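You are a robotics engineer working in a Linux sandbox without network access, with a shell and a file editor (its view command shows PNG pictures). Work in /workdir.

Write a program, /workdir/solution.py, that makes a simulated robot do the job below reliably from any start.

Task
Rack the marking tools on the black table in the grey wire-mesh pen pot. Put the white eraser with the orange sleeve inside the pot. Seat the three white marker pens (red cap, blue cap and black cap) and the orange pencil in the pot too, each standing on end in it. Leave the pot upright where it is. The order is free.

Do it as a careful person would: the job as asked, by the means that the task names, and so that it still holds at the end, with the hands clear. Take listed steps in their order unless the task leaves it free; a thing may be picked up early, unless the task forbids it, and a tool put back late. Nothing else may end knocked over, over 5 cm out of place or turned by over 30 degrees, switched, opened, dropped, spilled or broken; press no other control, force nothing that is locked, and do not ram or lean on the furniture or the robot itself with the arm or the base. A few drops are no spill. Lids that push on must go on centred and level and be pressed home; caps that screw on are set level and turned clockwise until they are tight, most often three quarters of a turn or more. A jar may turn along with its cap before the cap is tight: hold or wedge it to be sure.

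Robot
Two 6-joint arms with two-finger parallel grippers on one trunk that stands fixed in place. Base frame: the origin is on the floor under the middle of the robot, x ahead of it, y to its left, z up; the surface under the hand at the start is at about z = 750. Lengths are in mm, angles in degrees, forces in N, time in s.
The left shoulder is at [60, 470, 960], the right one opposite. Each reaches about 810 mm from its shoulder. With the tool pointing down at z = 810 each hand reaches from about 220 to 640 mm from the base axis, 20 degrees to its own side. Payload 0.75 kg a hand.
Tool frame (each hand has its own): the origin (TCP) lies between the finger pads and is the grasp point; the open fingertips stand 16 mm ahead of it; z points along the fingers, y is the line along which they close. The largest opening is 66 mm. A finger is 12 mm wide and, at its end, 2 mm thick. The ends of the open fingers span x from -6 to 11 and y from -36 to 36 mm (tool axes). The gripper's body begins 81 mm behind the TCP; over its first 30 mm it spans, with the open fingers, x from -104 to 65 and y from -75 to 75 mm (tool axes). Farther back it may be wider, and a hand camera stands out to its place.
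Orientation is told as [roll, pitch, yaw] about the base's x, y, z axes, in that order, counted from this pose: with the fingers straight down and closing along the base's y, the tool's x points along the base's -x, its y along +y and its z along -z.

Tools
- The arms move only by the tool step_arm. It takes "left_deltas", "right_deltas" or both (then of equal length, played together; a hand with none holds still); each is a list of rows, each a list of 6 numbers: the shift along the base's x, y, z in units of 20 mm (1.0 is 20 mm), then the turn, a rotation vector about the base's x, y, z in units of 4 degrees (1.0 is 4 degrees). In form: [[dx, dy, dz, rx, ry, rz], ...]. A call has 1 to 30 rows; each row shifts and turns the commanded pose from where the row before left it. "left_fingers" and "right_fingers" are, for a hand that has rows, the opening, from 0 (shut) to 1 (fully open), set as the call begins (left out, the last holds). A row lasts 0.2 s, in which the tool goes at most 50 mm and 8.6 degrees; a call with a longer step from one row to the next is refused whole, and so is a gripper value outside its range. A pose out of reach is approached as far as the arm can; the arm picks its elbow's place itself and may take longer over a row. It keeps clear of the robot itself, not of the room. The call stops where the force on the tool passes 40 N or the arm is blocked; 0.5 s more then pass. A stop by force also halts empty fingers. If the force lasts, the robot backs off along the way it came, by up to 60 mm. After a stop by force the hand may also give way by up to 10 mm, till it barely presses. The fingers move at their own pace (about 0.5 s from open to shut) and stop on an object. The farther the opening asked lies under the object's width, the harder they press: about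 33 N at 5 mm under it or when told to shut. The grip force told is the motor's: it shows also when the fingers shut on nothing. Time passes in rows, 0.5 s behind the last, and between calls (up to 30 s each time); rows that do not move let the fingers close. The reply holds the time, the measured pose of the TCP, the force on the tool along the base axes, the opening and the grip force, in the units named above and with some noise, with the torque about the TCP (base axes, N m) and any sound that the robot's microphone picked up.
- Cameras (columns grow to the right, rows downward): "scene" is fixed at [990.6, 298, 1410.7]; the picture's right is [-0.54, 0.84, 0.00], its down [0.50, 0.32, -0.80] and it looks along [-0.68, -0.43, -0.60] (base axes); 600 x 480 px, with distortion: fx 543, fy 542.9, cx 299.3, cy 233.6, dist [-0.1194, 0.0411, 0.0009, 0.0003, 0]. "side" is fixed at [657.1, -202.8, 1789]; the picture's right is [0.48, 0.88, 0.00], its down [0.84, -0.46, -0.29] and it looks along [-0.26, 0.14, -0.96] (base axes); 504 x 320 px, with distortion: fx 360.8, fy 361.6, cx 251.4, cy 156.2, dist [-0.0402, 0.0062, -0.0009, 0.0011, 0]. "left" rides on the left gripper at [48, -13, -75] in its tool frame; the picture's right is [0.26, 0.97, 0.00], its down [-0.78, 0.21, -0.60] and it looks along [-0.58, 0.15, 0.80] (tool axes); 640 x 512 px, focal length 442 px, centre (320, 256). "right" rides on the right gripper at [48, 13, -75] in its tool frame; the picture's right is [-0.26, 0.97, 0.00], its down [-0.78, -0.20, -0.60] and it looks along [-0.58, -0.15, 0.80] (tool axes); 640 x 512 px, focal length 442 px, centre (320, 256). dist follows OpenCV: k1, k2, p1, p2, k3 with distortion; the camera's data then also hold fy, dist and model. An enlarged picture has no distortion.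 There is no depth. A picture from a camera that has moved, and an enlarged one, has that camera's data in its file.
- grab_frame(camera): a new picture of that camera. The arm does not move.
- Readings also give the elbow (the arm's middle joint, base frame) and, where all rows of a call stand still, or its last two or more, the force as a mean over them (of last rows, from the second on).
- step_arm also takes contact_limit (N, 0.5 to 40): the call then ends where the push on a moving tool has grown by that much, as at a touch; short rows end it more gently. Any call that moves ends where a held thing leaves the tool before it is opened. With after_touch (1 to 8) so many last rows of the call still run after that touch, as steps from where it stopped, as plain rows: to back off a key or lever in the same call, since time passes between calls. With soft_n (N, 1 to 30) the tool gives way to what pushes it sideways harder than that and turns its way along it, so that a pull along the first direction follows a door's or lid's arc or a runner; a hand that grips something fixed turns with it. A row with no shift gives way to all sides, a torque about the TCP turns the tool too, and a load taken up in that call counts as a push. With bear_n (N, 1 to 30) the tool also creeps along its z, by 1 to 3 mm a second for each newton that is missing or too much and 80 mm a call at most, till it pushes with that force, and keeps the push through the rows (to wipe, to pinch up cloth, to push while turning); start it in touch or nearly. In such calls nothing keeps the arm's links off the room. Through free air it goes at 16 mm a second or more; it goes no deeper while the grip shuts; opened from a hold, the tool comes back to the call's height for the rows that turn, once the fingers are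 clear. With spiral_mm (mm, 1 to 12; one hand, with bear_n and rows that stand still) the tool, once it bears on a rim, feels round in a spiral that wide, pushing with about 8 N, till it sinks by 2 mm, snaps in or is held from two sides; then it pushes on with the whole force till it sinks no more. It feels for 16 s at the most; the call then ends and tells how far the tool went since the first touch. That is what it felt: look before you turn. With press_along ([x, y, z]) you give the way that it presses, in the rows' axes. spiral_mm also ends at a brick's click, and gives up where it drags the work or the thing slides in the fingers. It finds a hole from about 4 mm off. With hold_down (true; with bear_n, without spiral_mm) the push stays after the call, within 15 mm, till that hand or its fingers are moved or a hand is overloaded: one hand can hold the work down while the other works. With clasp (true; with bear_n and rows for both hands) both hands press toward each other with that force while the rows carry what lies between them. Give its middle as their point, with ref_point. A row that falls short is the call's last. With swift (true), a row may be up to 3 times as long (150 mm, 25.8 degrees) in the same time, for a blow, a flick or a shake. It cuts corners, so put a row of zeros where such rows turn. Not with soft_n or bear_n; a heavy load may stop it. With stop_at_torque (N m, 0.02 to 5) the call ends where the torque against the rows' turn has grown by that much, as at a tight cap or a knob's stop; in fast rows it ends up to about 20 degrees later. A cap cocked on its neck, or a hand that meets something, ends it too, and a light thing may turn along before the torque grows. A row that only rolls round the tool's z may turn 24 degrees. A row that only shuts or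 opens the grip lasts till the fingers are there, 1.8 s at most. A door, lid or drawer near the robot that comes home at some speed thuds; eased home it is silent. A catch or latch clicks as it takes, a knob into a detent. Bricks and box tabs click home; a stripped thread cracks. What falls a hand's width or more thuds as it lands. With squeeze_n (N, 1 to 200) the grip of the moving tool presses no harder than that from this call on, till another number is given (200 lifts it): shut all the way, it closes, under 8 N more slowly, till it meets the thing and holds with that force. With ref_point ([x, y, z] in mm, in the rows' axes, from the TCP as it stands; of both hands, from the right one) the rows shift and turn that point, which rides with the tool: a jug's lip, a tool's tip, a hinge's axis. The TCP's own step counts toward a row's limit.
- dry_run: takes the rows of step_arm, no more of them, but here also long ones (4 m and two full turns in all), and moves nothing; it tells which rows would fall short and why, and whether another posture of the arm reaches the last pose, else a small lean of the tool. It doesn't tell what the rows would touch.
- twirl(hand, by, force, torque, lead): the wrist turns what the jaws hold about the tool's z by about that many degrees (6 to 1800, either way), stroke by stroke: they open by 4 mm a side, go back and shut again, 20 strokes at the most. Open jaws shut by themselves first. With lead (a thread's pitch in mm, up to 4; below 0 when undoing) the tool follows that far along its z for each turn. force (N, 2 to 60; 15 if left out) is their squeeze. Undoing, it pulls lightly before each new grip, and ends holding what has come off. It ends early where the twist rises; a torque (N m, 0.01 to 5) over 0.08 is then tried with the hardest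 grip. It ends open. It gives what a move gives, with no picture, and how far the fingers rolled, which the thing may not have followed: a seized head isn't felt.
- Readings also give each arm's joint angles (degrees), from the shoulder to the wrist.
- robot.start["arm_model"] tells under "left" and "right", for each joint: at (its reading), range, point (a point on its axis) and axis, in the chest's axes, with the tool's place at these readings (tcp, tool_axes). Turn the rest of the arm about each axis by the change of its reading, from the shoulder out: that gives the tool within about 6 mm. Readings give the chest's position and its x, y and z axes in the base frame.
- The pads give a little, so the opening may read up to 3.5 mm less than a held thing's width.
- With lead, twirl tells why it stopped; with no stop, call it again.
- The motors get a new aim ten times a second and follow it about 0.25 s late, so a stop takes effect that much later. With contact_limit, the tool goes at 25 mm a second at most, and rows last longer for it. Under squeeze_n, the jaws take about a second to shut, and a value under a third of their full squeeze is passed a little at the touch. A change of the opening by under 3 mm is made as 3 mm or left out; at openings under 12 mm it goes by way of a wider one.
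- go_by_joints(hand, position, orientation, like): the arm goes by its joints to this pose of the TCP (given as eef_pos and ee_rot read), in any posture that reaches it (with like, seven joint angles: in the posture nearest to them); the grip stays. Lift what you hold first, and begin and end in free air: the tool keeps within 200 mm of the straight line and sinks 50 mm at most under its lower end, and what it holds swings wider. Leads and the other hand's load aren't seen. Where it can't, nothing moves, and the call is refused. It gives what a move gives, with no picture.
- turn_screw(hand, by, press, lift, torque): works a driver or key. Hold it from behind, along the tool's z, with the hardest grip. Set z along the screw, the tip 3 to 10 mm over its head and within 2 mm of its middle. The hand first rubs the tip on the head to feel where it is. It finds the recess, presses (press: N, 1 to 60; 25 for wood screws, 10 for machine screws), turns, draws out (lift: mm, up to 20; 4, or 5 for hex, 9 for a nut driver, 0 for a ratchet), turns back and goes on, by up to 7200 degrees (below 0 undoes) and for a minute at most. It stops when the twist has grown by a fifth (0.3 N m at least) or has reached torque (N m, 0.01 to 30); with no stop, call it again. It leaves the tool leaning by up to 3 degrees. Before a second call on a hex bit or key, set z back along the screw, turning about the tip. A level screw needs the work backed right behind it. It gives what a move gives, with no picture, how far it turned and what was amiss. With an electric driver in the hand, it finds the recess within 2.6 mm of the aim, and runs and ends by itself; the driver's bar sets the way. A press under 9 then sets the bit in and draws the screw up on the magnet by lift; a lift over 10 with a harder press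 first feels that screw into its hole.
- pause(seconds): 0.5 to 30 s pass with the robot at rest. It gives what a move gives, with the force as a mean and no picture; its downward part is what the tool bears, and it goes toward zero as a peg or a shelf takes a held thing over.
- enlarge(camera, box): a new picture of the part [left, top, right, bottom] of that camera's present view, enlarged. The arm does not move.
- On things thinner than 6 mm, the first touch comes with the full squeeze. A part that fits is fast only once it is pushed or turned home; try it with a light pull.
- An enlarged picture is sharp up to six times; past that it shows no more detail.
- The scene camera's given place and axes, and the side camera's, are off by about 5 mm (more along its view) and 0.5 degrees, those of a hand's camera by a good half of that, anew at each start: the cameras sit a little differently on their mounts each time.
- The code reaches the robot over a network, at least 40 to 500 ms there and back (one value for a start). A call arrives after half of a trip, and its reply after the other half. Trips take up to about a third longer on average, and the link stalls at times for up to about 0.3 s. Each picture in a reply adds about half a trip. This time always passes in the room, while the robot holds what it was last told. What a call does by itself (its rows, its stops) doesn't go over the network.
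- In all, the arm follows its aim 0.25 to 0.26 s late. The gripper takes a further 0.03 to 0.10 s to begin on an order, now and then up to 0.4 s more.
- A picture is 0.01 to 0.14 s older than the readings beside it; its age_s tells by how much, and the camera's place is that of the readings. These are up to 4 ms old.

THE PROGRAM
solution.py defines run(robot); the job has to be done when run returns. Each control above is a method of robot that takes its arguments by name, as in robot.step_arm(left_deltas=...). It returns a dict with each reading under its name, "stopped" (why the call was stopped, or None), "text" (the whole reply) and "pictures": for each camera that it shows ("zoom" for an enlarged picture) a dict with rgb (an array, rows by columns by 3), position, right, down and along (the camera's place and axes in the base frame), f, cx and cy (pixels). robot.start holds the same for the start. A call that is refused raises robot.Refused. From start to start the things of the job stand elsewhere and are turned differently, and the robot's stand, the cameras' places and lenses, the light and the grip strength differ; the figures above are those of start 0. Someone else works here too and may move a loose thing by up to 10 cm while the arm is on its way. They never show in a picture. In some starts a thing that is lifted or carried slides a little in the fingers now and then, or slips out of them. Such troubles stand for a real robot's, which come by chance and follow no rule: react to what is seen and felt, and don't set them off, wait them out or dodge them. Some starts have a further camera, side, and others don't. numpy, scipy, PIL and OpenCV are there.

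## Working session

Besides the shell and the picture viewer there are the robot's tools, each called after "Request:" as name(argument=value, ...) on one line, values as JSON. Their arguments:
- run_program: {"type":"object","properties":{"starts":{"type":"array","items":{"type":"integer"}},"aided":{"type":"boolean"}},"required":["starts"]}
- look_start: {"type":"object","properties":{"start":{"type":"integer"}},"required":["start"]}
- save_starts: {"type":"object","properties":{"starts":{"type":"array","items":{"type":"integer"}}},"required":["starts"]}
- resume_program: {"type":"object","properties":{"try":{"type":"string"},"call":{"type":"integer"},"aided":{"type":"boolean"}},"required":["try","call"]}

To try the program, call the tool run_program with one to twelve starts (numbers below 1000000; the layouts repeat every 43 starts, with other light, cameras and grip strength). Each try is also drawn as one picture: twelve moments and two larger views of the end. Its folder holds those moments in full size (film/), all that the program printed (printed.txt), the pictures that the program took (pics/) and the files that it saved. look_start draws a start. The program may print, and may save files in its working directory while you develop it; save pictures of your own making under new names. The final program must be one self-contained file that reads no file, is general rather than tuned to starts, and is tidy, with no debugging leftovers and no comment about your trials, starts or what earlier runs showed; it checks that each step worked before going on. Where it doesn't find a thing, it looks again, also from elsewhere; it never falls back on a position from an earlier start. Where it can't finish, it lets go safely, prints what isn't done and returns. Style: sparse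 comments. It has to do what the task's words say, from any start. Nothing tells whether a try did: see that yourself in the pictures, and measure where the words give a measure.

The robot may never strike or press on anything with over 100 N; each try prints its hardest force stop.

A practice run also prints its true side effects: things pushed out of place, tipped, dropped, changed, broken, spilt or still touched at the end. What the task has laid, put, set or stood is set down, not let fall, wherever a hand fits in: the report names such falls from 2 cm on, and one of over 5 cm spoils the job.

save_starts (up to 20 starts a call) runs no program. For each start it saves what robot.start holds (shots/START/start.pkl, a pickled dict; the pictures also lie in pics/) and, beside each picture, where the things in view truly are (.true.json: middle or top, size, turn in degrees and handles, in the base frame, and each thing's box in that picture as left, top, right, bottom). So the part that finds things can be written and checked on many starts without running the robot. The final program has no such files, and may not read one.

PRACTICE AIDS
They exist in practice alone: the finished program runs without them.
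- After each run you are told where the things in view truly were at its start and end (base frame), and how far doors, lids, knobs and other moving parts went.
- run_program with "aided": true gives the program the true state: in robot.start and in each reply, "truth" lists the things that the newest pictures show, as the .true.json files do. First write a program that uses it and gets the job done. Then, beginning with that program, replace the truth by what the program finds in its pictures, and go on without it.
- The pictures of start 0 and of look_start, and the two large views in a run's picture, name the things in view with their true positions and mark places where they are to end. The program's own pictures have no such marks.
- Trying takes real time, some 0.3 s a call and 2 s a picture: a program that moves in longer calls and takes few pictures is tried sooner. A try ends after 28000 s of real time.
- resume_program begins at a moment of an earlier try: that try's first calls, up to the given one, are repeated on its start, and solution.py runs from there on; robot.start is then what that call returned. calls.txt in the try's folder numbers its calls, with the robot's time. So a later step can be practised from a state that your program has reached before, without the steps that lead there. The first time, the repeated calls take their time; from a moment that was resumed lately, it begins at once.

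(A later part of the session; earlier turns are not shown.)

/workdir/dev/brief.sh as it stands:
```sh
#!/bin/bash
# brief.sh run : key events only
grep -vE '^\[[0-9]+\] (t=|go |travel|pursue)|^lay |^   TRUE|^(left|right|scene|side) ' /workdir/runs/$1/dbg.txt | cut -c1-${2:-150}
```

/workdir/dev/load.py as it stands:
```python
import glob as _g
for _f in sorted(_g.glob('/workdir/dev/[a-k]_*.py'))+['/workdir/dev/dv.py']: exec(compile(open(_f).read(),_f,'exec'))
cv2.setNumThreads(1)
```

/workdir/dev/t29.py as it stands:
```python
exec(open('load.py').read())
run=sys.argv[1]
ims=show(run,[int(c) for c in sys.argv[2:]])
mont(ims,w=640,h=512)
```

View /tmp/a.jpg

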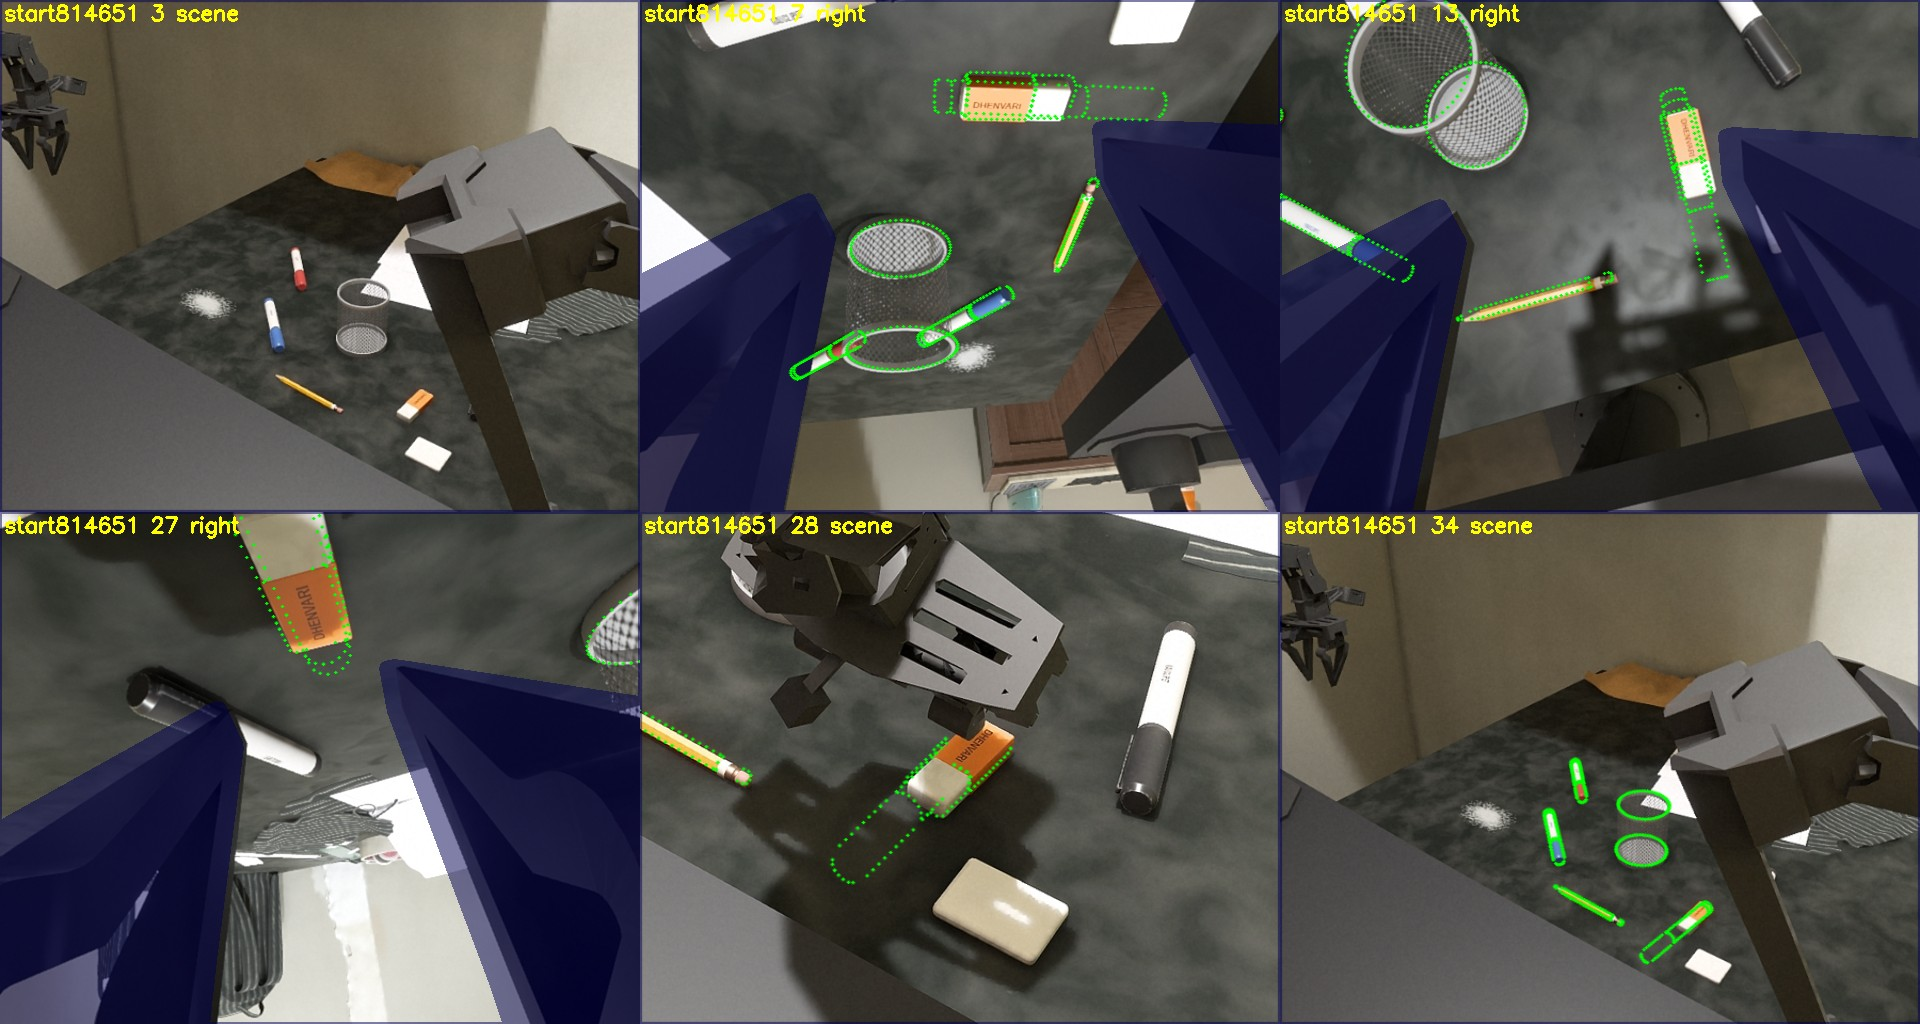

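```bash
cd /workdir/dev && ./brief.sh 021_start945662 200 | grep -v "NOT FOUND" | head -150
```

```text
[1] jump left
[2] jump right
[3] discover pot[-4.   0.1 -0. ]; era[-3.9  2.6 -0. ]; pen[-6.1  0.8  0.6]; red[-6.   1.7  0. ]; blu[-5.6 -0.5  0. ]; bla[-3.3  3.1  0. ]
===== eraser
plan left cost 0.0 stand slant 48 tool [440. 104. 767.] az 5 cpu 19
plan left cost 0.0 stand slant 48 tool [450. 106. 767.] az 4 cpu 26
[33] touch 1.1 Fz 7.1
[34] grip 0 -> 20.8 tool [452.  105.3 768.7] lowest 751.4
lower stand cost 1.6 foot [480.  60. 750.] top [480.  60. 812.] az 0
[47] grip 27 -> 26.8 tool [467.4  58.4 805.5] lowest 792.4
===== eraser
plan left cost 0.0 pot slant -16 tool [480.  62. 819.] az -90 cpu 32
[59] grip 0 -> 10.4 tool [479.7  61.6 817.6] lowest 800.0
lower pot cost 1.4 foot [  0.  -13.5   3.4] top [  0.  -13.5  65.4] az -89
[75] grip 17 -> 17.4 tool [467.1 185.3 824.2] lowest 806.4
===== red marker
plan left cost 0.0 pot slant 50 tool [588. 305. 767.] az -63 cpu 36
the red marker isn't where it was
!!!!! RECOVER 88
===== red marker
[93] discover red[2.3 4.5 0. ]
plan left cost 0.0 pot slant 50 tool [517. 335. 767.] az -60 cpu 41
[106] touch 0.9 Fz 8.6
[107] grip 0 -> 18.9 tool [520.4 335.6 768.5] lowest 751.1
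[109] STOP stopped in row 6 (left hand): the held thing left the tool; the commanded pose is now the measured one
[109] TEXT ['stopped in row 6 (left hand): the held thing left the tool; the commanded pose is now the measured one']
the left arm stopped: stopped in row 6 (left hand): the held thing left the tool; the commanded pose is now the measured one
!!!!! RECOVER 109
===== red marker
[114] jump left
[115] discover red[2.6 4.4 1. ] az119 el0 (T yaw119 tilt54 z744)
plan left cost 0.0 pot slant 50 tool [526. 345. 767.] az -61 cpu 45
[128] touch 1.4 Fz 10.9
[129] grip 0 -> 17.1 tool [527.3 344.2 768.6] lowest 751.3
[134] STOP stopped in row 22 (left hand): the held thing left the tool; the commanded pose is now the measured one
[134] TEXT ['stopped in row 22 (left hand): the held thing left the tool; the commanded pose is now the measured one']
the left arm stopped: stopped in row 22 (left hand): the held thing left the tool; the commanded pose is now the measured one
!!!!! RECOVER 134
[138] jump left
[139] discover red[-19.4  39.3 -59. ] az131 el0 (T yaw-177 tilt96 z749)
===== red marker
plan left cost 0.1 pot slant 43 tool [449. 298. 767.] az -49 cpu 53
the red marker isn't where it was
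!!!!! RECOVER 158
===== red marker
the red marker can't be found
!!!!! RECOVER 229
===== red marker
[233] discover red[-18.6  40.2 -59. ] az131 el0 (T yaw-177 tilt96 z749)
plan left cost 0.1 pot slant 43 tool [450. 299. 767.] az -49 cpu 103
the red marker isn't where it was
!!!!! RECOVER 237
===== red marker
the red marker can't be found
!!!!! RECOVER 324
===== red marker
[328] discover red[-18.8  40.7 -59. ] az131 el0 (T yaw-177 tilt96 z749)
plan left cost 0.1 pot slant 43 tool [450. 299. 767.] az -49 cpu 157
the red marker isn't where it was
!!!!! RECOVER 332
===== blue marker
plan left cost 0.1 lay slant -90 tool [286. 336. 766.] az -29 cpu 159
[346] touch 0.6 Fz 3.0
[347] grip 0 -> 15.5 tool [287.1 335.6 766.6] lowest 750.6
lower lay cost 1.0 foot [324.8  77.5 759. ] top [455.2  42.5 759. ] az 165
[359] grip 26 -> 26.5 tool [398.6  58.4 765.4] lowest 749.2
===== blue marker
plan left cost 0.1 pot slant 58 tool [336.  75. 768.] az -15 cpu 162
[374] touch -0.0 Fz 8.4
[375] grip 0 -> 19.1 tool [336.5  75.5 767.8] lowest 750.0
lower pot cost 0.0 foot [22.5 -5.   0.7] top [ 22.5  -5.  135.7] az -120
[393] grip 27 -> 26.8 tool [495.2 201.  876.4] lowest 864.9
===== black marker
plan right cost 0.0 lay slant -102 tool [ 430. -129.  767.] az 48 cpu 167
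[412] touch 2.0 Fz 11.5
[413] grip 0 -> 15.4 tool [ 430.7 -128.1  769.4] lowest 752.0
lower lay cost 0.0 foot [420.2 -52.5 759. ] top [ 419.8 -187.5  759. ] az -90
[426] grip 26 -> 25.5 tool [ 420.3 -125.2  768.8] lowest 751.4
===== black marker
plan left cost 0.0 pot slant 50 tool [420. -61. 767.] az -90 cpu 169
[443] touch 0.9 Fz 9.0
[444] grip 0 -> 15.5 tool [422.8 -62.1 768.2] lowest 750.8
lower pot cost 0.0 foot [15.  17.5  0.7] top [ 15.   17.5 135.7] az -91
[468] grip 27 -> 26.5 tool [483.9 223.9 882.2] lowest 869.1
===== pencil
plan left cost 0.0 lay slant -102 tool [321. 253. 767.] az -17 cpu 175
[487] touch -0.4 Fz 13.5
[488] grip 0 -> 6.5 tool [323.3 254.9 767.3] lowest 750.0
lower lay cost 0.6 foot [346.2 301.9 754.2] top [313.8 178.1 754.2] az -105
[500] grip 15 -> 15.3 tool [328.3 234.2 767.5] lowest 750.1
===== pencil
plan left cost 0.0 pot slant 50 tool [316. 186. 767.] az 75 cpu 179
[516] touch 0.4 Fz 8.4
[517] grip 0 -> 6.5 tool [316.9 186.1 767.8] lowest 750.4
lower pot cost 0.0 foot [ 0.  20.   0.8] top [-15.4  28.9 127.5] az -113
[534] grip 16 -> 16.5 tool [462.6 238.2 871.4] lowest 857.4
strays []
Not done: the red marker isn't in the pot.
cpu 194 calls 541 pictures 196 attempts {'eraser': 2, 'pencil': 2, 'red marker': 14, 'blue marker': 2, 'black marker': 2}
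```

```bash
cd /workdir/dev && awk '/^\[129\]/,/^\[162\]/' /workdir/runs/021_start945662/dbg.txt | cut -c1-220; python3 t29.py 021_start945662 139 141 143 157 158 233
```

```text
[129] grip 0 -> 17.1 tool [527.3 344.2 768.6] lowest 751.3
[130] go [527. 344. 789.] miss 1.0 off [-0.3  0.4 -1.4] w 16.9 F [13.5, -0.2, -9.3]
[131] go [526. 344. 827.] miss 0.9 off [ 0.2 -0.4 -1.4] w 17.1 F [-1.6, 0.8, -8.7]
[132] pursue n=309 score 0.73 red[4.2 3.1 0. ] az118 el1 (T yaw118 tilt54 z800) moved [-0.3 -1.4 -1.6] 1deg le:0.50/0.5 sc:0.93/0.9
[132] t=255 left: red[ 4.4  3.4 -0.1] az118 el1 (T yaw118 tilt54 z800) m0.46
[133] t=255 scene: blu[ 4.9  0.2 -0. ] m0.82; pot[ 6.   2.9 -0.5] m0.52; red[ 4.2  3.2 -0. ] az118 el1 (T yaw118 tilt54 z800) m0.93
[134] STOP stopped in row 22 (left hand): the held thing left the tool; the commanded pose is now the measured one
[134] TEXT ['stopped in row 22 (left hand): the held thing left the tool; the commanded pose is now the measured one']
the left arm stopped: stopped in row 22 (left hand): the held thing left the tool; the commanded pose is now the measured one
!!!!! RECOVER 134
[138] jump left
[138] travel left [  8. -25. 128.   0.  77.   0.] err 0.6
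lay pencil [316.2 253.4 753.6]
lay blue marker [278.9 339.2 759. ]
lay black marker [ 426.4 -133.4  759. ]
[139] t=269 scene: bla[6.9 4.9 0. ] m0.84; blu[3.5 0.9 0. ] m0.87; pen[3.9 2.3 0.6] m0.88; pot[ 4.7  2.7 -0.6] m0.43
lay red marker [489.4 251.8 759. ]
[139] discover red[-19.4  39.3 -59. ] az131 el0 (T yaw-177 tilt96 z749)
[139] t=269 scene: pot[ 4.6  2.7 -0.6] m0.43
===== red marker
plan left cost 0.1 pot slant 43 tool [449. 298. 767.] az -49 cpu 53
[140] travel left [-33. -20. 121.   0.  69.  -0.] err 0.4
[141] t=278 left: 
[142] travel left [-61.  10. 108.  23.  63. -98.] err 0.5
[143] t=282 left: pen[2.3 2.5 0.6] m0.94
[145] travel left [ -5.   9. 109. -25.  66.  97.] err 0.3
[146] t=291 left: pen[4.1 3.7 0.6] m0.50
[148] travel left [ -3.   0. 112. -49.  68. -82.] err 0.4
[149] t=303 left: pot[ 6.1  3.9 -0.6] m0.32
[152] travel left [-59.   1. 113.  39.  66.  82.] err 0.5
[153] t=318 left: pot[ 6.   4.2 -0.7] m0.53
[155] travel left [-18.  13. 106. -12.  55.  31.] err 0.2
[156] t=326 left: pot[ 6.   4.2 -0.8] m0.53
[157] travel left [-21.  -1. 111.  -8.  63.  11.] err 0.6
[158] t=329 left: pot[ 6.   4.1 -0.8] m0.60
the red marker isn't where it was
!!!!! RECOVER 158
===== red marker
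[161] travel left [  8. -25. 128.   0.  77.   0.] err 0.3
[162] t=335 scene: bla[8.5 6.1 0. ] m0.84; blu[5.  2.1 0. ] m0.87; pen[5.  3.5 0.6] m0.87; pot[ 5.9  4.1 -0.8] m0.43Traceback (most recent call last):
  File "/workdir/dev/t29.py", line 3, in <module>
    ims=show(run,[int(c) for c in sys.argv[2:]])
  File "/workdir/dev/dv.py", line 61, in show
    E,v=replay(run,c); im=draw(v,[(n,E.belief.pose(n)) for n in E.belief.base],gain); im=cv2.resize(im,(640,512)); cv2.putText(im,f'{run[4:]} {c} {v.camera}',(4,20),0,0.7,(0,255,255),2); ims.append(im)
        ~~~~~~^^^^^^^
  File "/workdir/dev/dv.py", line 44, in replay
    e=[e for e in _logs[run] if e['pic'][0]==call][0]
      ~~~~~~~~~~~~~~~~~~~~~~~~~~~~~~~~~~~~~~~~~~~~^^^
IndexError: list index out of range
```

```bash
cd /workdir/dev && python3 t29.py 021_start945662 133 139 141 149 156 158
```

```text
(no output)
```

View /tmp/a.jpg

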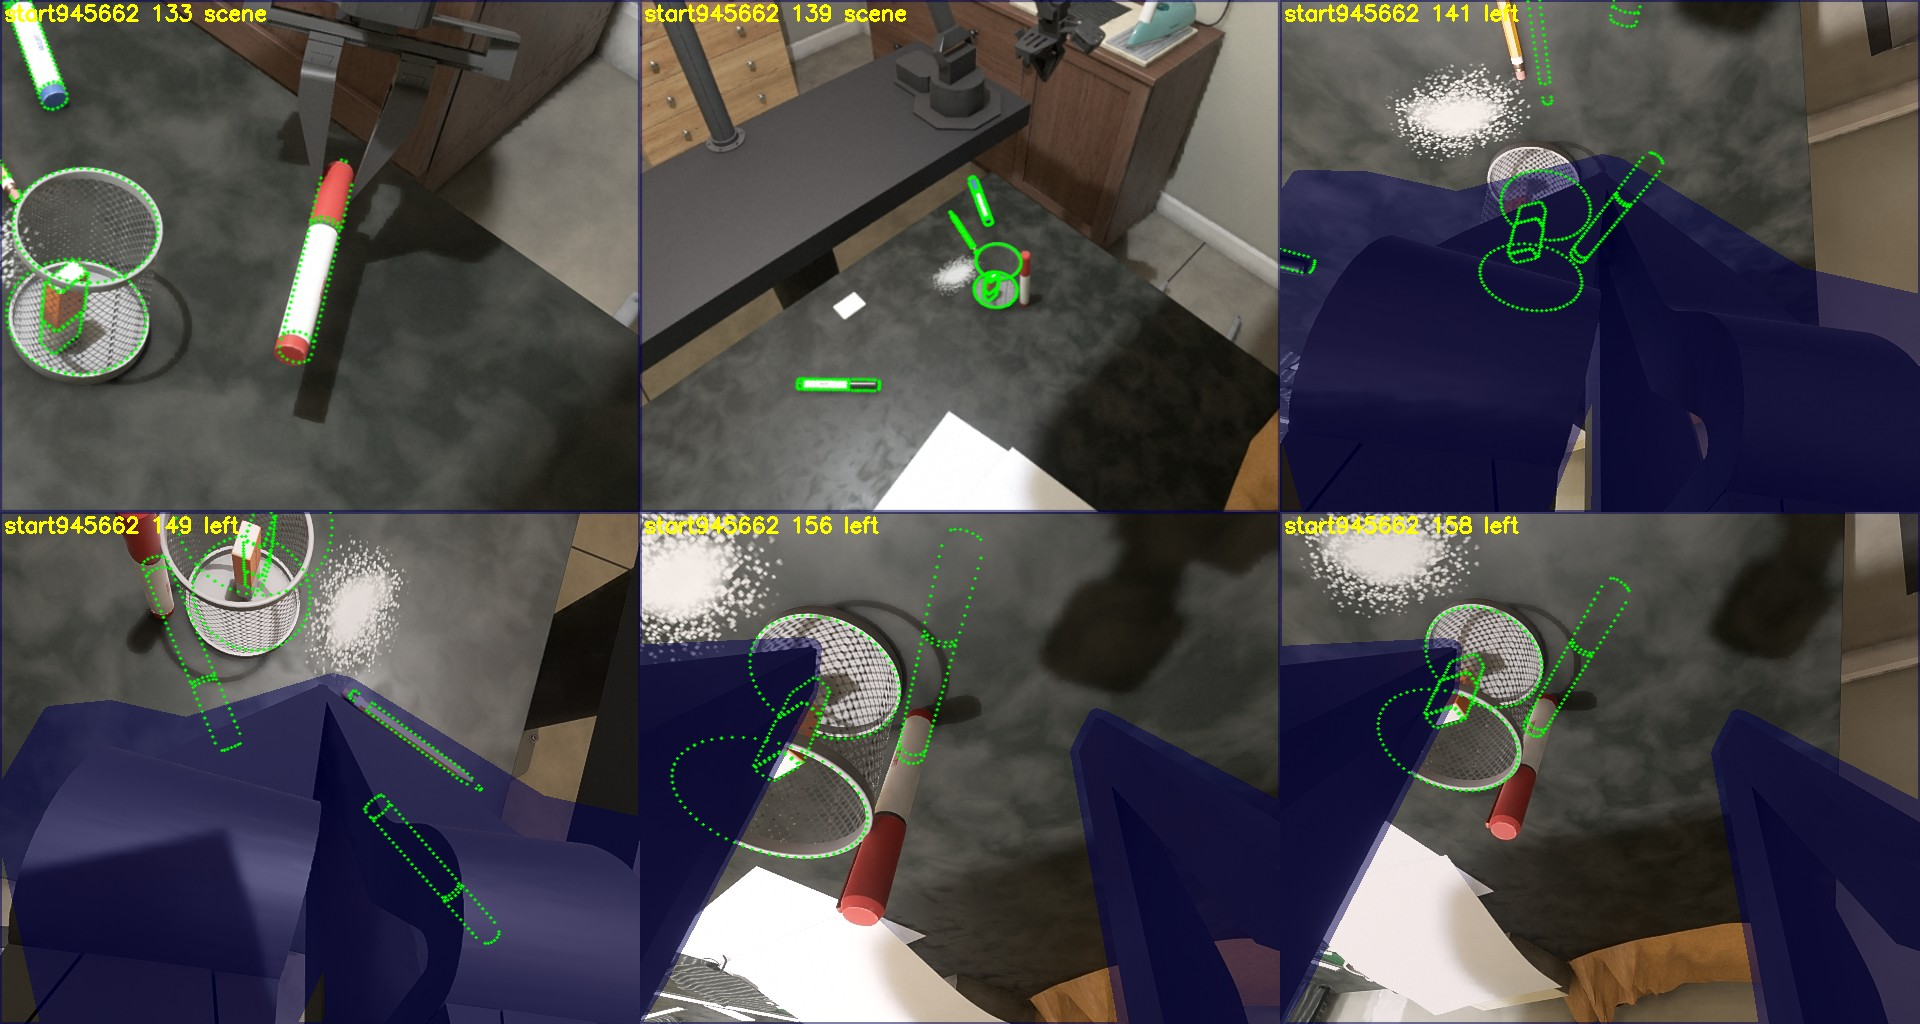

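```bash
cd /workdir/dev && cat i_plan.py; ls /workdir/runs/021_start945662
```

```text
# ---------------------------------------------------------------- planning

STAND_FRONT, STAND_TOP = 178, 845
AZIMUTHS = np.radians(np.arange(-165, 181, 15))
SAFE_LOW, SAFE_HIGH = vec(305, -400), vec(590, 300)

# Tilts, leans and skews of the tool on a lying thing.
USUAL_ANGLES = (0, 12, 24, 36, 47), (0, 8), (0, 20)
ALL_ANGLES = (0, 8, 16, 24, 32, 40, 45, 49, 52), (0, 6, 12, 16), (0, 10, 20, 30, 38)


class Room:
    """What the hands have to keep clear of."""

    def __init__(self, belief, skip=(), bumps=()):
        self.pot = belief.pose("pot").p if "pot" in belief.base else None
        self.balls = np.vstack([*belief.balls(skip).values(), *bumps, NO_BALL])

    def gap(self, balls, table=True):
        (x, y, z), r = balls[:, :3].T, balls[:, 3]
        gaps = [np.maximum(x - STAND_FRONT, z - STAND_TOP),
                np.maximum(np.hypot(x - 60, np.abs(y) - 470) - 100, z - 1000),
                (cdist(balls[:, :3], self.balls[:, :3]) - self.balls[:, 3]).min(1)]
        if table:
            gaps.append(z - TABLE)
        if self.pot is not None:
            gaps.append(wall_gap(x - self.pot[0], y - self.pot[1], z))
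        return float((np.min(gaps, 0) - r).min())

    def veiled(self, eye, points):
        """The share of these points on the table that the eye sees only through the pot."""
        if self.pot is None or not len(points):
            return 0.0
        t = np.linspace(0, POT.height / (eye[2] - TABLE), 12)[:, None, None]
        return (norm((points + t * (eye - points) - self.pot)[..., :2], axis=2) < POT.radius + 5).any(0).mean()

    def arm_gap(self, hand, q, tool, carried=None):
        balls = [finger_balls(FULL_OPENING), body_balls(hand)] + ([] if carried is None else [carried])
        return self.gap(np.vstack([placed(np.vstack(balls), tool), link_balls(hand, q)]))


def wall_gap(x, y, z):
    across = np.hypot(x, y) - (POT.radius + POT.inner) / 2
    return np.hypot(across, np.maximum(z - TABLE - POT.height + 1.7, 0)) - 1.8


def route(belief, hand, goal, room, carried=None):
    """How far the shoulder has to rise on the way to a posture."""
    start, ts = belief.q[hand], np.linspace(0, 1, 25)
    best = (-math.inf, 0)
    for lift in np.radians([0, 5, 10, 16, 24, 34, 46]):
        path = [between(start, goal, lift, t) for t in ts]
        gaps = np.array([room.arm_gap(hand, q, belief.tool(hand, q=q), carried) for q in path])
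        wanted = np.minimum(35, np.minimum(gaps[0] - 4 + 150 * ts, gaps[-1] - 4 + 150 * (1 - ts)))
        best = max(best, (min((gaps - wanted).min(), 0), -lift))
        if best[0] >= 0:
            break
    return -best[1]


def viewpoint(belief, hand, target, azimuth, tilt, distance, rolled=False, watched=()):
    """The posture nearest to the wished one from which the hand's camera sees a target past the fingers."""
    best, room = (math.inf, None), Room(belief)
    for turn in np.radians([0, 20, -20, 45, -45, 75, -75, 110, -110, 150, -150]):
        for more in np.radians([0, 15, -20, 30, 45]):
            for farther in (0, 50, 110, 190):
                R = pointing(azimuth + turn, tilt + more) @ rot_z(math.pi * rolled)
                ray = vec(48, 0, -75) + (distance + farther) * vec(-0.4, 0, 0.92)
                tool = Pose(target - R @ ray, R)
                q = belief.joints(hand, tool)
                cost = abs(turn) + 1.5 * abs(more) + farther / 120 + awkwardness(q)
                cost += 4 * room.veiled(tool(vec(48, 0, -75)), watched)
                if cost < best[0] and room.arm_gap(hand, q, tool) > 45:
                    best = (cost, q)
    return best[1]


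def grip_width(name, grip):
    return 2 * float(SHAPES[name].half @ np.abs(grip.R[1]))


def squared(grip):
    """The grip as the closing fingers leave it: centred and flat against the pads."""
    k = 1 + np.argmax(np.abs(grip.R[1, 1:]))
    turn = turn_between(grip.R[:, k] * np.sign(grip.R[1, k]), vec(0, 1, 0))
    turned = Pose(PINCH, rot_of(turn)) @ grip.moved(-PINCH)
    return Pose(turned.p * (1, 0, 1), turned.R)


def foot_of(name, grip):
    """The free end of a held thing and the direction from it to the fingers, in the tool frame."""
    back = grip.R[:, 0] * -math.copysign(1, grip.p @ grip.R[:, 0])
    return grip.p - back * SHAPES[name].length / 2, back


def slant_of(name, grip):
    back = foot_of(name, grip)[1]
    return math.atan2(back[0], -back[2])


class Grasp:
    """The pose of a thing in the tool frame as the fingers reach it, and where it is to go next."""

    def __init__(self, name, grip, cost, goal, opening=None):
        self.name, self.grip, self.cost, self.goal = name, grip, cost, goal
        self.width = grip_width(name, squared(grip))
        self.opening = opening or self.width + 16

    def tool(self, pose):
        return pose @ self.grip.inv()


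def side_grasp(name, pose, cost, goal, end, tilt, inset, rolled=False, lean=0, skew=0):
    """The tool points along a lying thing, or skew to it, with its fingertips on the table at inset from one end."""
    along = -end * unit(pose.R[:, 0] * (1, 1, 0))
    across, ahead, sine = np.cross(UP, along), bearing(heading(along) + rad(skew)), math.sin(rad(skew))
    width, height = 2 * SHAPES[name].half @ np.abs(across @ pose.R), 2 * (pose.p[2] - TABLE)
    rear = height * (1 if name == "eraser" else 0.75) * math.tan(rad(tilt + (20 if rolled else 13)))
    front = 11 * math.cos(rad(tilt))
    opening = (width + 16 - max(abs(skew) / 7, abs(lean) / 3) + (rear + front) * abs(sine)) / math.cos(rad(skew))
    rise = (opening + width) / 2 * math.sin(rad(abs(lean))) / (0.45 * height)
    leaning = rot_of(ahead * rad(lean))
    R = leaning @ pointing(heading(ahead), rad(tilt)) @ rot_z(math.pi * rolled)
    spot = pose.p - along * (SHAPES[name].length / 2 - inset) + across * sine * (rear - front) / 2
    tool = Pose(spot - R @ vec(-3 if rolled else 8, 0, 16), R)
    tool = tool.moved(leaning[:, 2] * (TABLE - placed(finger_points(opening), tool)[:, 2].min()) / leaning[2, 2])
    holds = rise < (1.5 if name == "eraser" else 1) and opening <= FULL_OPENING
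    cost += 1.5 * rise ** 3 + (skew / 30) ** 2 if holds else math.inf
    return Grasp(name, tool.inv() @ pose, cost, goal, opening)


def top_grip(pose, way, tilt, rolled):
    """The tool takes the standing eraser from above, across its thin side."""
    R = pointing(heading(way * pose.R[:, 1]), rad(tilt)) @ rot_z(math.pi * rolled)
    return Pose(pose.p + (Eraser.half[0] - 9) * UP - R @ vec(2.5, 0, 16), R).inv() @ pose


def onward_grasps(name, pose):
    """Grasps by one end, from which a thing goes into the pot or, if it is the lying eraser, onto its end."""
    if on_end(pose):
        return [Grasp(name, top_grip(pose, way, tilt, rolled), 0.3 * rolled, "pot")
                for way in (1, -1) for tilt in (16, 8, 23, 0, 31, 40) for rolled in (False, True)]
    if name == "eraser":
        return [side_grasp(name, pose, abs(tilt - 42) / 30, "stand", end, tilt, 9)
                for end in (1, -1) for tilt in (42, 48, 35)]
    return [side_grasp(name, pose, abs(tilt - 40) / 60, "pot", end, tilt, 22 if name == "pencil" and end > 0 else 13)
            for end in (1, -1) for tilt in (40, 47, 32, 24)]


def relay_grasps(name, pose, tilts, leans, skews):
    """Grasps that serve only to lay a thing down in a handier place."""
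    if on_end(pose):
        return [Grasp(name, top_grip(pose, way, tilt, rolled), tilt / 60, "stand")
                for way in (1, -1) for tilt in tilts for rolled in (False, True)]
    middle = SHAPES[name].length / 2
    leans, skews = ({sign * angle for angle in angles for sign in (1, -1)} for angles in (leans, skews))
    ways = itertools.product((1, -1), tilts, (middle, 0.3 * middle + 2), (False, True), leans, skews)
    return [side_grasp(name, pose, 0.3 * rolled + 0.4 * (inset < middle) + abs(tilt - 12) / 80, "lay",
                       end, tilt, inset, rolled, lean, skew)
            for end, tilt, inset, rolled, lean, skew in ways if abs(skew) < 2 * inset]


class Placing:
    """Where a held thing is set down, along which line it comes, and how far it keeps aside at the rim."""

    def __init__(self, cost=math.inf, pose=None, way=UP, goal="pot", aside=0 * UP):
        self.cost, self.pose, self.way, self.goal, self.aside = cost, pose, way, goal, aside

    def tool(self, grip, height=0.0):
        return (self.pose @ grip.inv()).moved(self.way * height / self.way[2] + self.aside * (height > 60))


def line_gaps(room, feet, leans, radius):
    """The room about pens that stand at these places from the pot's middle, with these slopes."""
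    near = room.balls[norm(room.balls[:, :2] - room.pot[:2], axis=1) < 70] - (*room.pot[:2], FLOOR, 0)
    gap = POT.inner - radius - np.maximum(norm(feet, axis=1), norm(feet + leans * (POT.height - POT.floor), axis=1))
    feet, ways = np.c_[feet, 0 * gap], unit(np.c_[leans + 0 * feet, 0 * gap + 1])
    for ball in near:
        gap = np.minimum(gap, norm(np.cross(ball[:3] - feet, ways), axis=1) - ball[3] - radius)
    return gap


def free_lines(name, room, later):
    """Feet on the pot's floor and directions along which a pen goes in, with their costs."""
    r, depth = SHAPES[name].radius, POT.height - POT.floor
    spots = grid(32.5, 2.5)
    upright = line_gaps(room, spots, 0, r)
    spots = spots[(upright > min(upright.max() - 2, -6)) & (norm(spots, axis=1) < POT.inner - r - 0.5)]
    leans = np.array([(0, 0)] + [math.tan(rad(lean)) * bearing(rad(a))[:2]
                                 for lean in (4, 8, 12, 16) for a in range(0, 360, 30)])
    cost = np.zeros(len(spots))
    if later:
        others = grid(25, 5)
        others = others[norm(others, axis=1) < 26]
        kept = np.minimum(line_gaps(room, others, 0, 9), (cdist(spots, others) - 18) / 3)
        if later > 1:
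            kept = np.minimum(np.minimum(kept[:, :, None], kept[:, None]), (cdist(others, others) - 18) / 3).max(2)
        cost = 0.2 * np.maximum(5.5 - kept.max(1), 0) ** 2
    feet, cost, leans = np.repeat(spots, len(leans), 0), np.repeat(cost, len(leans)), np.tile(leans, (len(spots), 1))
    gap, steep, top = line_gaps(room, feet, leans, r), norm(leans, axis=1), feet + leans * depth
    ahead = (top * unit(leans)).sum(1)
    topple = np.sqrt(np.maximum(ahead ** 2 + (POT.inner - r) ** 2 - (top ** 2).sum(1), 0)) - ahead
    if name == "pencil":
        cost += np.where(steep > 0.1, 0.06 * topple + 1 - ahead / (norm(top, axis=1) + 1), 3)
    else:
        cost += np.where(steep > 0.1, 1 + 0.06 * topple, 8 * steep)
    cost += 0.25 * np.maximum(5.5 - gap, 0) ** 2
    if later:
        shoulder = min(SHOULDER.values(), key=lambda s: norm(s - room.pot))
        cost += 0.04 * (25 - feet @ unit(unit((room.pot - shoulder)[:2]) + (0.5, 0)))
    order = np.argsort(cost)
    kinds = np.c_[np.round(feet / 7.5), np.round(top / 12)][order]
    order = order[np.sort(np.unique(kinds, axis=0, return_index=True)[1])][:120]
    return [(cost[k] - cost.min(), vec(*(feet[k] + room.pot[:2]), FLOOR), unit(np.r_[leans[k], 1]))
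            for k in order if gap[k] > min(gap.max() - 2, 0.5)]


class Planner:
    """Chooses grasps and placings for one thing, as the room stands now."""

    def __init__(self, eyes, name, bumps):
        self.belief, self.name, self.room = eyes.belief, name, Room(eyes.belief, [name], bumps)
        self.bare, self.clear, self.known = eyes.bare, eyes.clear, {}
        later = sum("marker" in other and other not in eyes.racked and other != name for other in TOOLS)
        self.lines = None if name == "eraser" else free_lines(name, self.room, later)

    def hand_cost(self, hand, tool, opening, way=UP, rises=(0, 25, 60)):
        """Awkwardness and closeness to other things, in a pose and on the way down to it."""
        tools = [tool.moved(rise * way) for rise in rises]
        joints, cost = [], 0.0
        for raised in tools:
            joints.append(self.belief.joints(hand, raised))
            cost += awkwardness(joints[-1]) * 1.4 / len(rises)
            if cost == math.inf:
                return cost
        fingers = finger_points(opening)
        roomy = 6 if norm((tool.p - self.room.pot)[:2]) < 50 else 12
        for raised, q in zip(tools, joints):
            tips = self.room.gap(placed(fingers, raised), table=False)
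            if tips <= 1.5:
                return math.inf
            body = self.room.gap(np.vstack([placed(body_balls(hand), raised), link_balls(hand, q)]))
            if body < 6:
                return math.inf
            cost += max(0, 1 - tips / roomy) + max(0, 1 - body / 20)
        low = placed(fingers, tool)
        low = low[low[:, 2] < TABLE + 9]
        return cost + (3 * max(0, 1 - self.clear(low).min() / 8) if len(low) else 0)

    def eraser_into_pot(self, hand, grip):
        """The eraser stays upright while the fingers take it as far down as they fit."""
        opening = grip_width("eraser", grip) + 5
        foot, back = foot_of("eraser", grip)
        R = pointing(0, slant_of("eraser", grip)) @ rot_z(math.pi)
        R = rot_of(turn_between(R @ back, UP)) @ R
        points = placed(np.vstack([finger_points(opening), placed(Eraser.balls, grip)]), Pose(-R @ foot, R))
        options = {}
        for x, y in grid(24, 1.5)[np.abs(grid(24, 1.5)[:, 1]) < 5]:
            for drop in range(0, 43, 3):
                across, z = np.hypot(points[:, 0] + x, points[:, 1] + y), points[:, 2] + FLOOR + drop
                outside = (across > POT.inner) & (z < TABLE + POT.height)
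                gap = (np.where(outside, -9, wall_gap(across, 0, z)) - points[:, 3]).min()
                if gap > 1.6:
                    cost = drop / 4 + 0.25 * max(4 - gap, 0) ** 2 + (20 - abs(x)) / 25
                    options.setdefault((x // 8, drop // 9), []).append((cost, x, y, drop))
        best = Placing()
        for cost, x, y, drop in sorted(map(min, options.values())):
            slope = np.clip(R[0, 2] / R[2, 2], (-17 - x) / POT.height, (17 - x) / POT.height)
            for azimuth in AZIMUTHS if best.pose is None else ():
                tool = Pose(self.room.pot * (1, 1, 0), rot_z(azimuth)) @ Pose(vec(x, y, FLOOR + drop) - R @ foot, R)
                way = unit(slope * bearing(azimuth) + UP)
                total = cost + self.hand_cost(hand, tool, opening, way, (0, 15, 135))
                swept = np.vstack([placed(Eraser.balls, (tool @ grip).moved(rise * way)) for rise in (0, 60)])
                if total < best.cost and depths(swept, self.room.balls).max() < -1:
                    best = Placing(total, tool @ grip, way)
        return best

    def pen_into_pot(self, hand, grip):
        foot, back = foot_of(self.name, grip)
        options = []
        for azimuth in AZIMUTHS:
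            R = pointing(azimuth, slant_of(self.name, grip)) @ rot_z(math.pi)
            tools = [Pose(self.room.pot + 60 * UP + x * bearing(azimuth) - R @ foot, R) for x in (0, -25)]
            if min(awkwardness(self.belief.joints(hand, tool)) for tool in tools) < 3:
                options += [(cost + drop / 6, R, spot + way * drop, way)
                            for cost, spot, way in self.lines for drop in (0, 7, 14)]
        best = Placing()
        for cost, R, spot, way in sorted(options, key=lambda entry: entry[0]):
            if cost > best.cost - 0.1:
                break
            R = rot_of(turn_between(R @ back, way)) @ R
            tool = Pose(spot - R @ foot, R)
            cost += self.hand_cost(hand, tool, grip_width(self.name, grip) + 8, way, (0, 25, 150))
            if cost < best.cost:
                shifts, radius = grid(8, 1), SHAPES[self.name].radius
                gaps = line_gaps(self.room, (spot - self.room.pot)[:2] + shifts, way[:2] / way[2], radius)
                aside = shifts[np.argmax(np.minimum(gaps, 11) - 0.1 * norm(shifts, axis=1))]
                best = Placing(cost, tool @ grip, way, aside=np.r_[aside, 0])
        return best

    def onto_table(self, hand, grip, goal):
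        """A bare spot from which the thing is easily taken further, lying or standing."""
        name, slant = self.name, slant_of(self.name, grip)
        if goal == "stand":
            R = pointing(0, slant) @ rot_z(math.pi)
        else:
            R = pointing(0, -slant % math.pi - math.pi / 2)
        rest = resting(name, Pose(R=R @ grip.R))
        if name != "eraser":
            rest = Pose(rest.p, rot_of(turn_between(R @ grip.R[:, 0], rest.R[:, 0])) @ R @ grip.R)
        opening = grip_width(name, grip) + 10
        rest = rest.moved(UP * max(0, TABLE - 1 - placed(finger_points(opening), rest @ grip.inv())[:, 2].min()))
        spots = grid(420, 30) + (450, 0)
        spots = spots[((spots > SAFE_LOW) & (spots < SAFE_HIGH)).all(1)]
        options, here = [], self.belief.pose(name).p
        for azimuth in AZIMUTHS:
            balls = placed(SHAPES[name].balls, Pose(R=rot_z(azimuth) @ rest.R))[:, :2] + spots[:, None]
            others = cdist(balls.reshape(-1, 2), self.room.balls[:, :2]).min(1).reshape(len(spots), -1) - 9
            margin = np.min([self.bare(balls), others, norm(balls - self.room.pot[:2], axis=2) - POT.radius - 15,
                             np.minimum(balls - SAFE_LOW, SAFE_HIGH - balls).min(2) + 40], (0, 2)) - SHAPES[name].radius
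            cost = 2.5 * np.maximum(1 - margin / 45, 0) + norm(spots - here[:2], axis=1) / 400
            options += [(c, azimuth, *spot) for c, spot in zip(cost[margin > 14], spots[margin > 14])]
        best, nexts = Placing(), onward_grasps(name, resting(name, rest))
        least = min(grasp.cost + self.onward_cost(taker, grasp, True) for taker in HANDS for grasp in nexts)
        tried = 0
        for cost, azimuth, x, y in sorted(options):
            if cost + least > best.cost - 0.5 - tried / 100 or least == math.inf:
                break
            pose = Pose((x, y, 0), rot_z(azimuth)) @ rest
            cost += self.hand_cost(hand, pose @ grip.inv(), opening)
            if cost < best.cost:
                tried += 1
                cost += self.best_grasp(resting(name, pose), nexts, best.cost - cost, rough=True)[0]
                if cost < best.cost:
                    best = Placing(cost, pose, UP, goal)
        return best

    def placing(self, hand, grip, goal):
        if goal != "pot":
            return self.onto_table(hand, grip, goal)
        return self.eraser_into_pot(hand, grip) if self.name == "eraser" else self.pen_into_pot(hand, grip)

    def onward_cost(self, hand, grasp, rough):
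        grip = squared(grasp.grip)
        if grasp.goal != "pot" and rough:
            distances = {side: norm(self.room.pot - SHOULDER[side]) for side in HANDS}
            return 1 + min((distances[hand] - min(distances.values())) / 25, 2)
        if grasp.goal != "pot":
            return self.placing(hand, grip, grasp.goal).cost
        key = (hand, *np.round(foot_of(self.name, grip)[0]))
            self.known[key] = self.placing(hand, grip, "pot").cost

    def best_grasp(self, pose, grasps, bound=math.inf, rough=False, tries=8):
        options = [(grasp.cost + self.hand_cost(hand, grasp.tool(pose), grasp.opening), hand, grasp)
                   for hand in HANDS for grasp in grasps if grasp.cost < bound]
        best, balls = (math.inf, None, None), SHAPES[self.name].balls
        gap = min(self.room.gap(placed(balls, pose), table=False), 5)
        for cost, hand, grasp in sorted(options, key=lambda entry: entry[0]):
            if cost >= min(best[0], bound) or tries <= 0 and best[1]:
                break
            if self.room.gap(placed(balls, grasp.tool(pose) @ squared(grasp.grip)), table=False) < gap - 3:
                continue
            tries -= 1
            cost += self.onward_cost(hand, grasp, rough)
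            if cost < best[0]:
                best = (cost, hand, grasp)
        return best

    def grasp(self, failed, relays):
        """The hand and the grasp, if any, that bring the thing into the pot most surely; failed grasps are shunned."""
        pose = self.belief.pose(self.name)

        def fresh(grasps):
            for grasp in grasps:
                grasp.cost += 2 * sum(not differs(grasp.tool(pose), other, 20, 29) for other in failed)
            return grasps

        direct = fresh(onward_grasps(self.name, pose))
        cost, hand, grasp = self.best_grasp(pose, direct, tries=2 if direct[0].goal != "pot" else 8)
        detour = 2.5 + 3 * relays
        for tolerable, angles in ((1, USUAL_ANGLES), (5, ALL_ANGLES)):
            if cost > detour + tolerable:
                other = self.best_grasp(pose, fresh(relay_grasps(self.name, pose, *angles)), cost - detour, tries=1)
                if other[0] + detour < cost:
                    cost, hand, grasp = other[0] + detour, *other[1:]
        return hand, grasp
calls.txt
dbg.txt
film
film.png
log.pkl
moves.pkl
pics
printed.txt
solution.py
```

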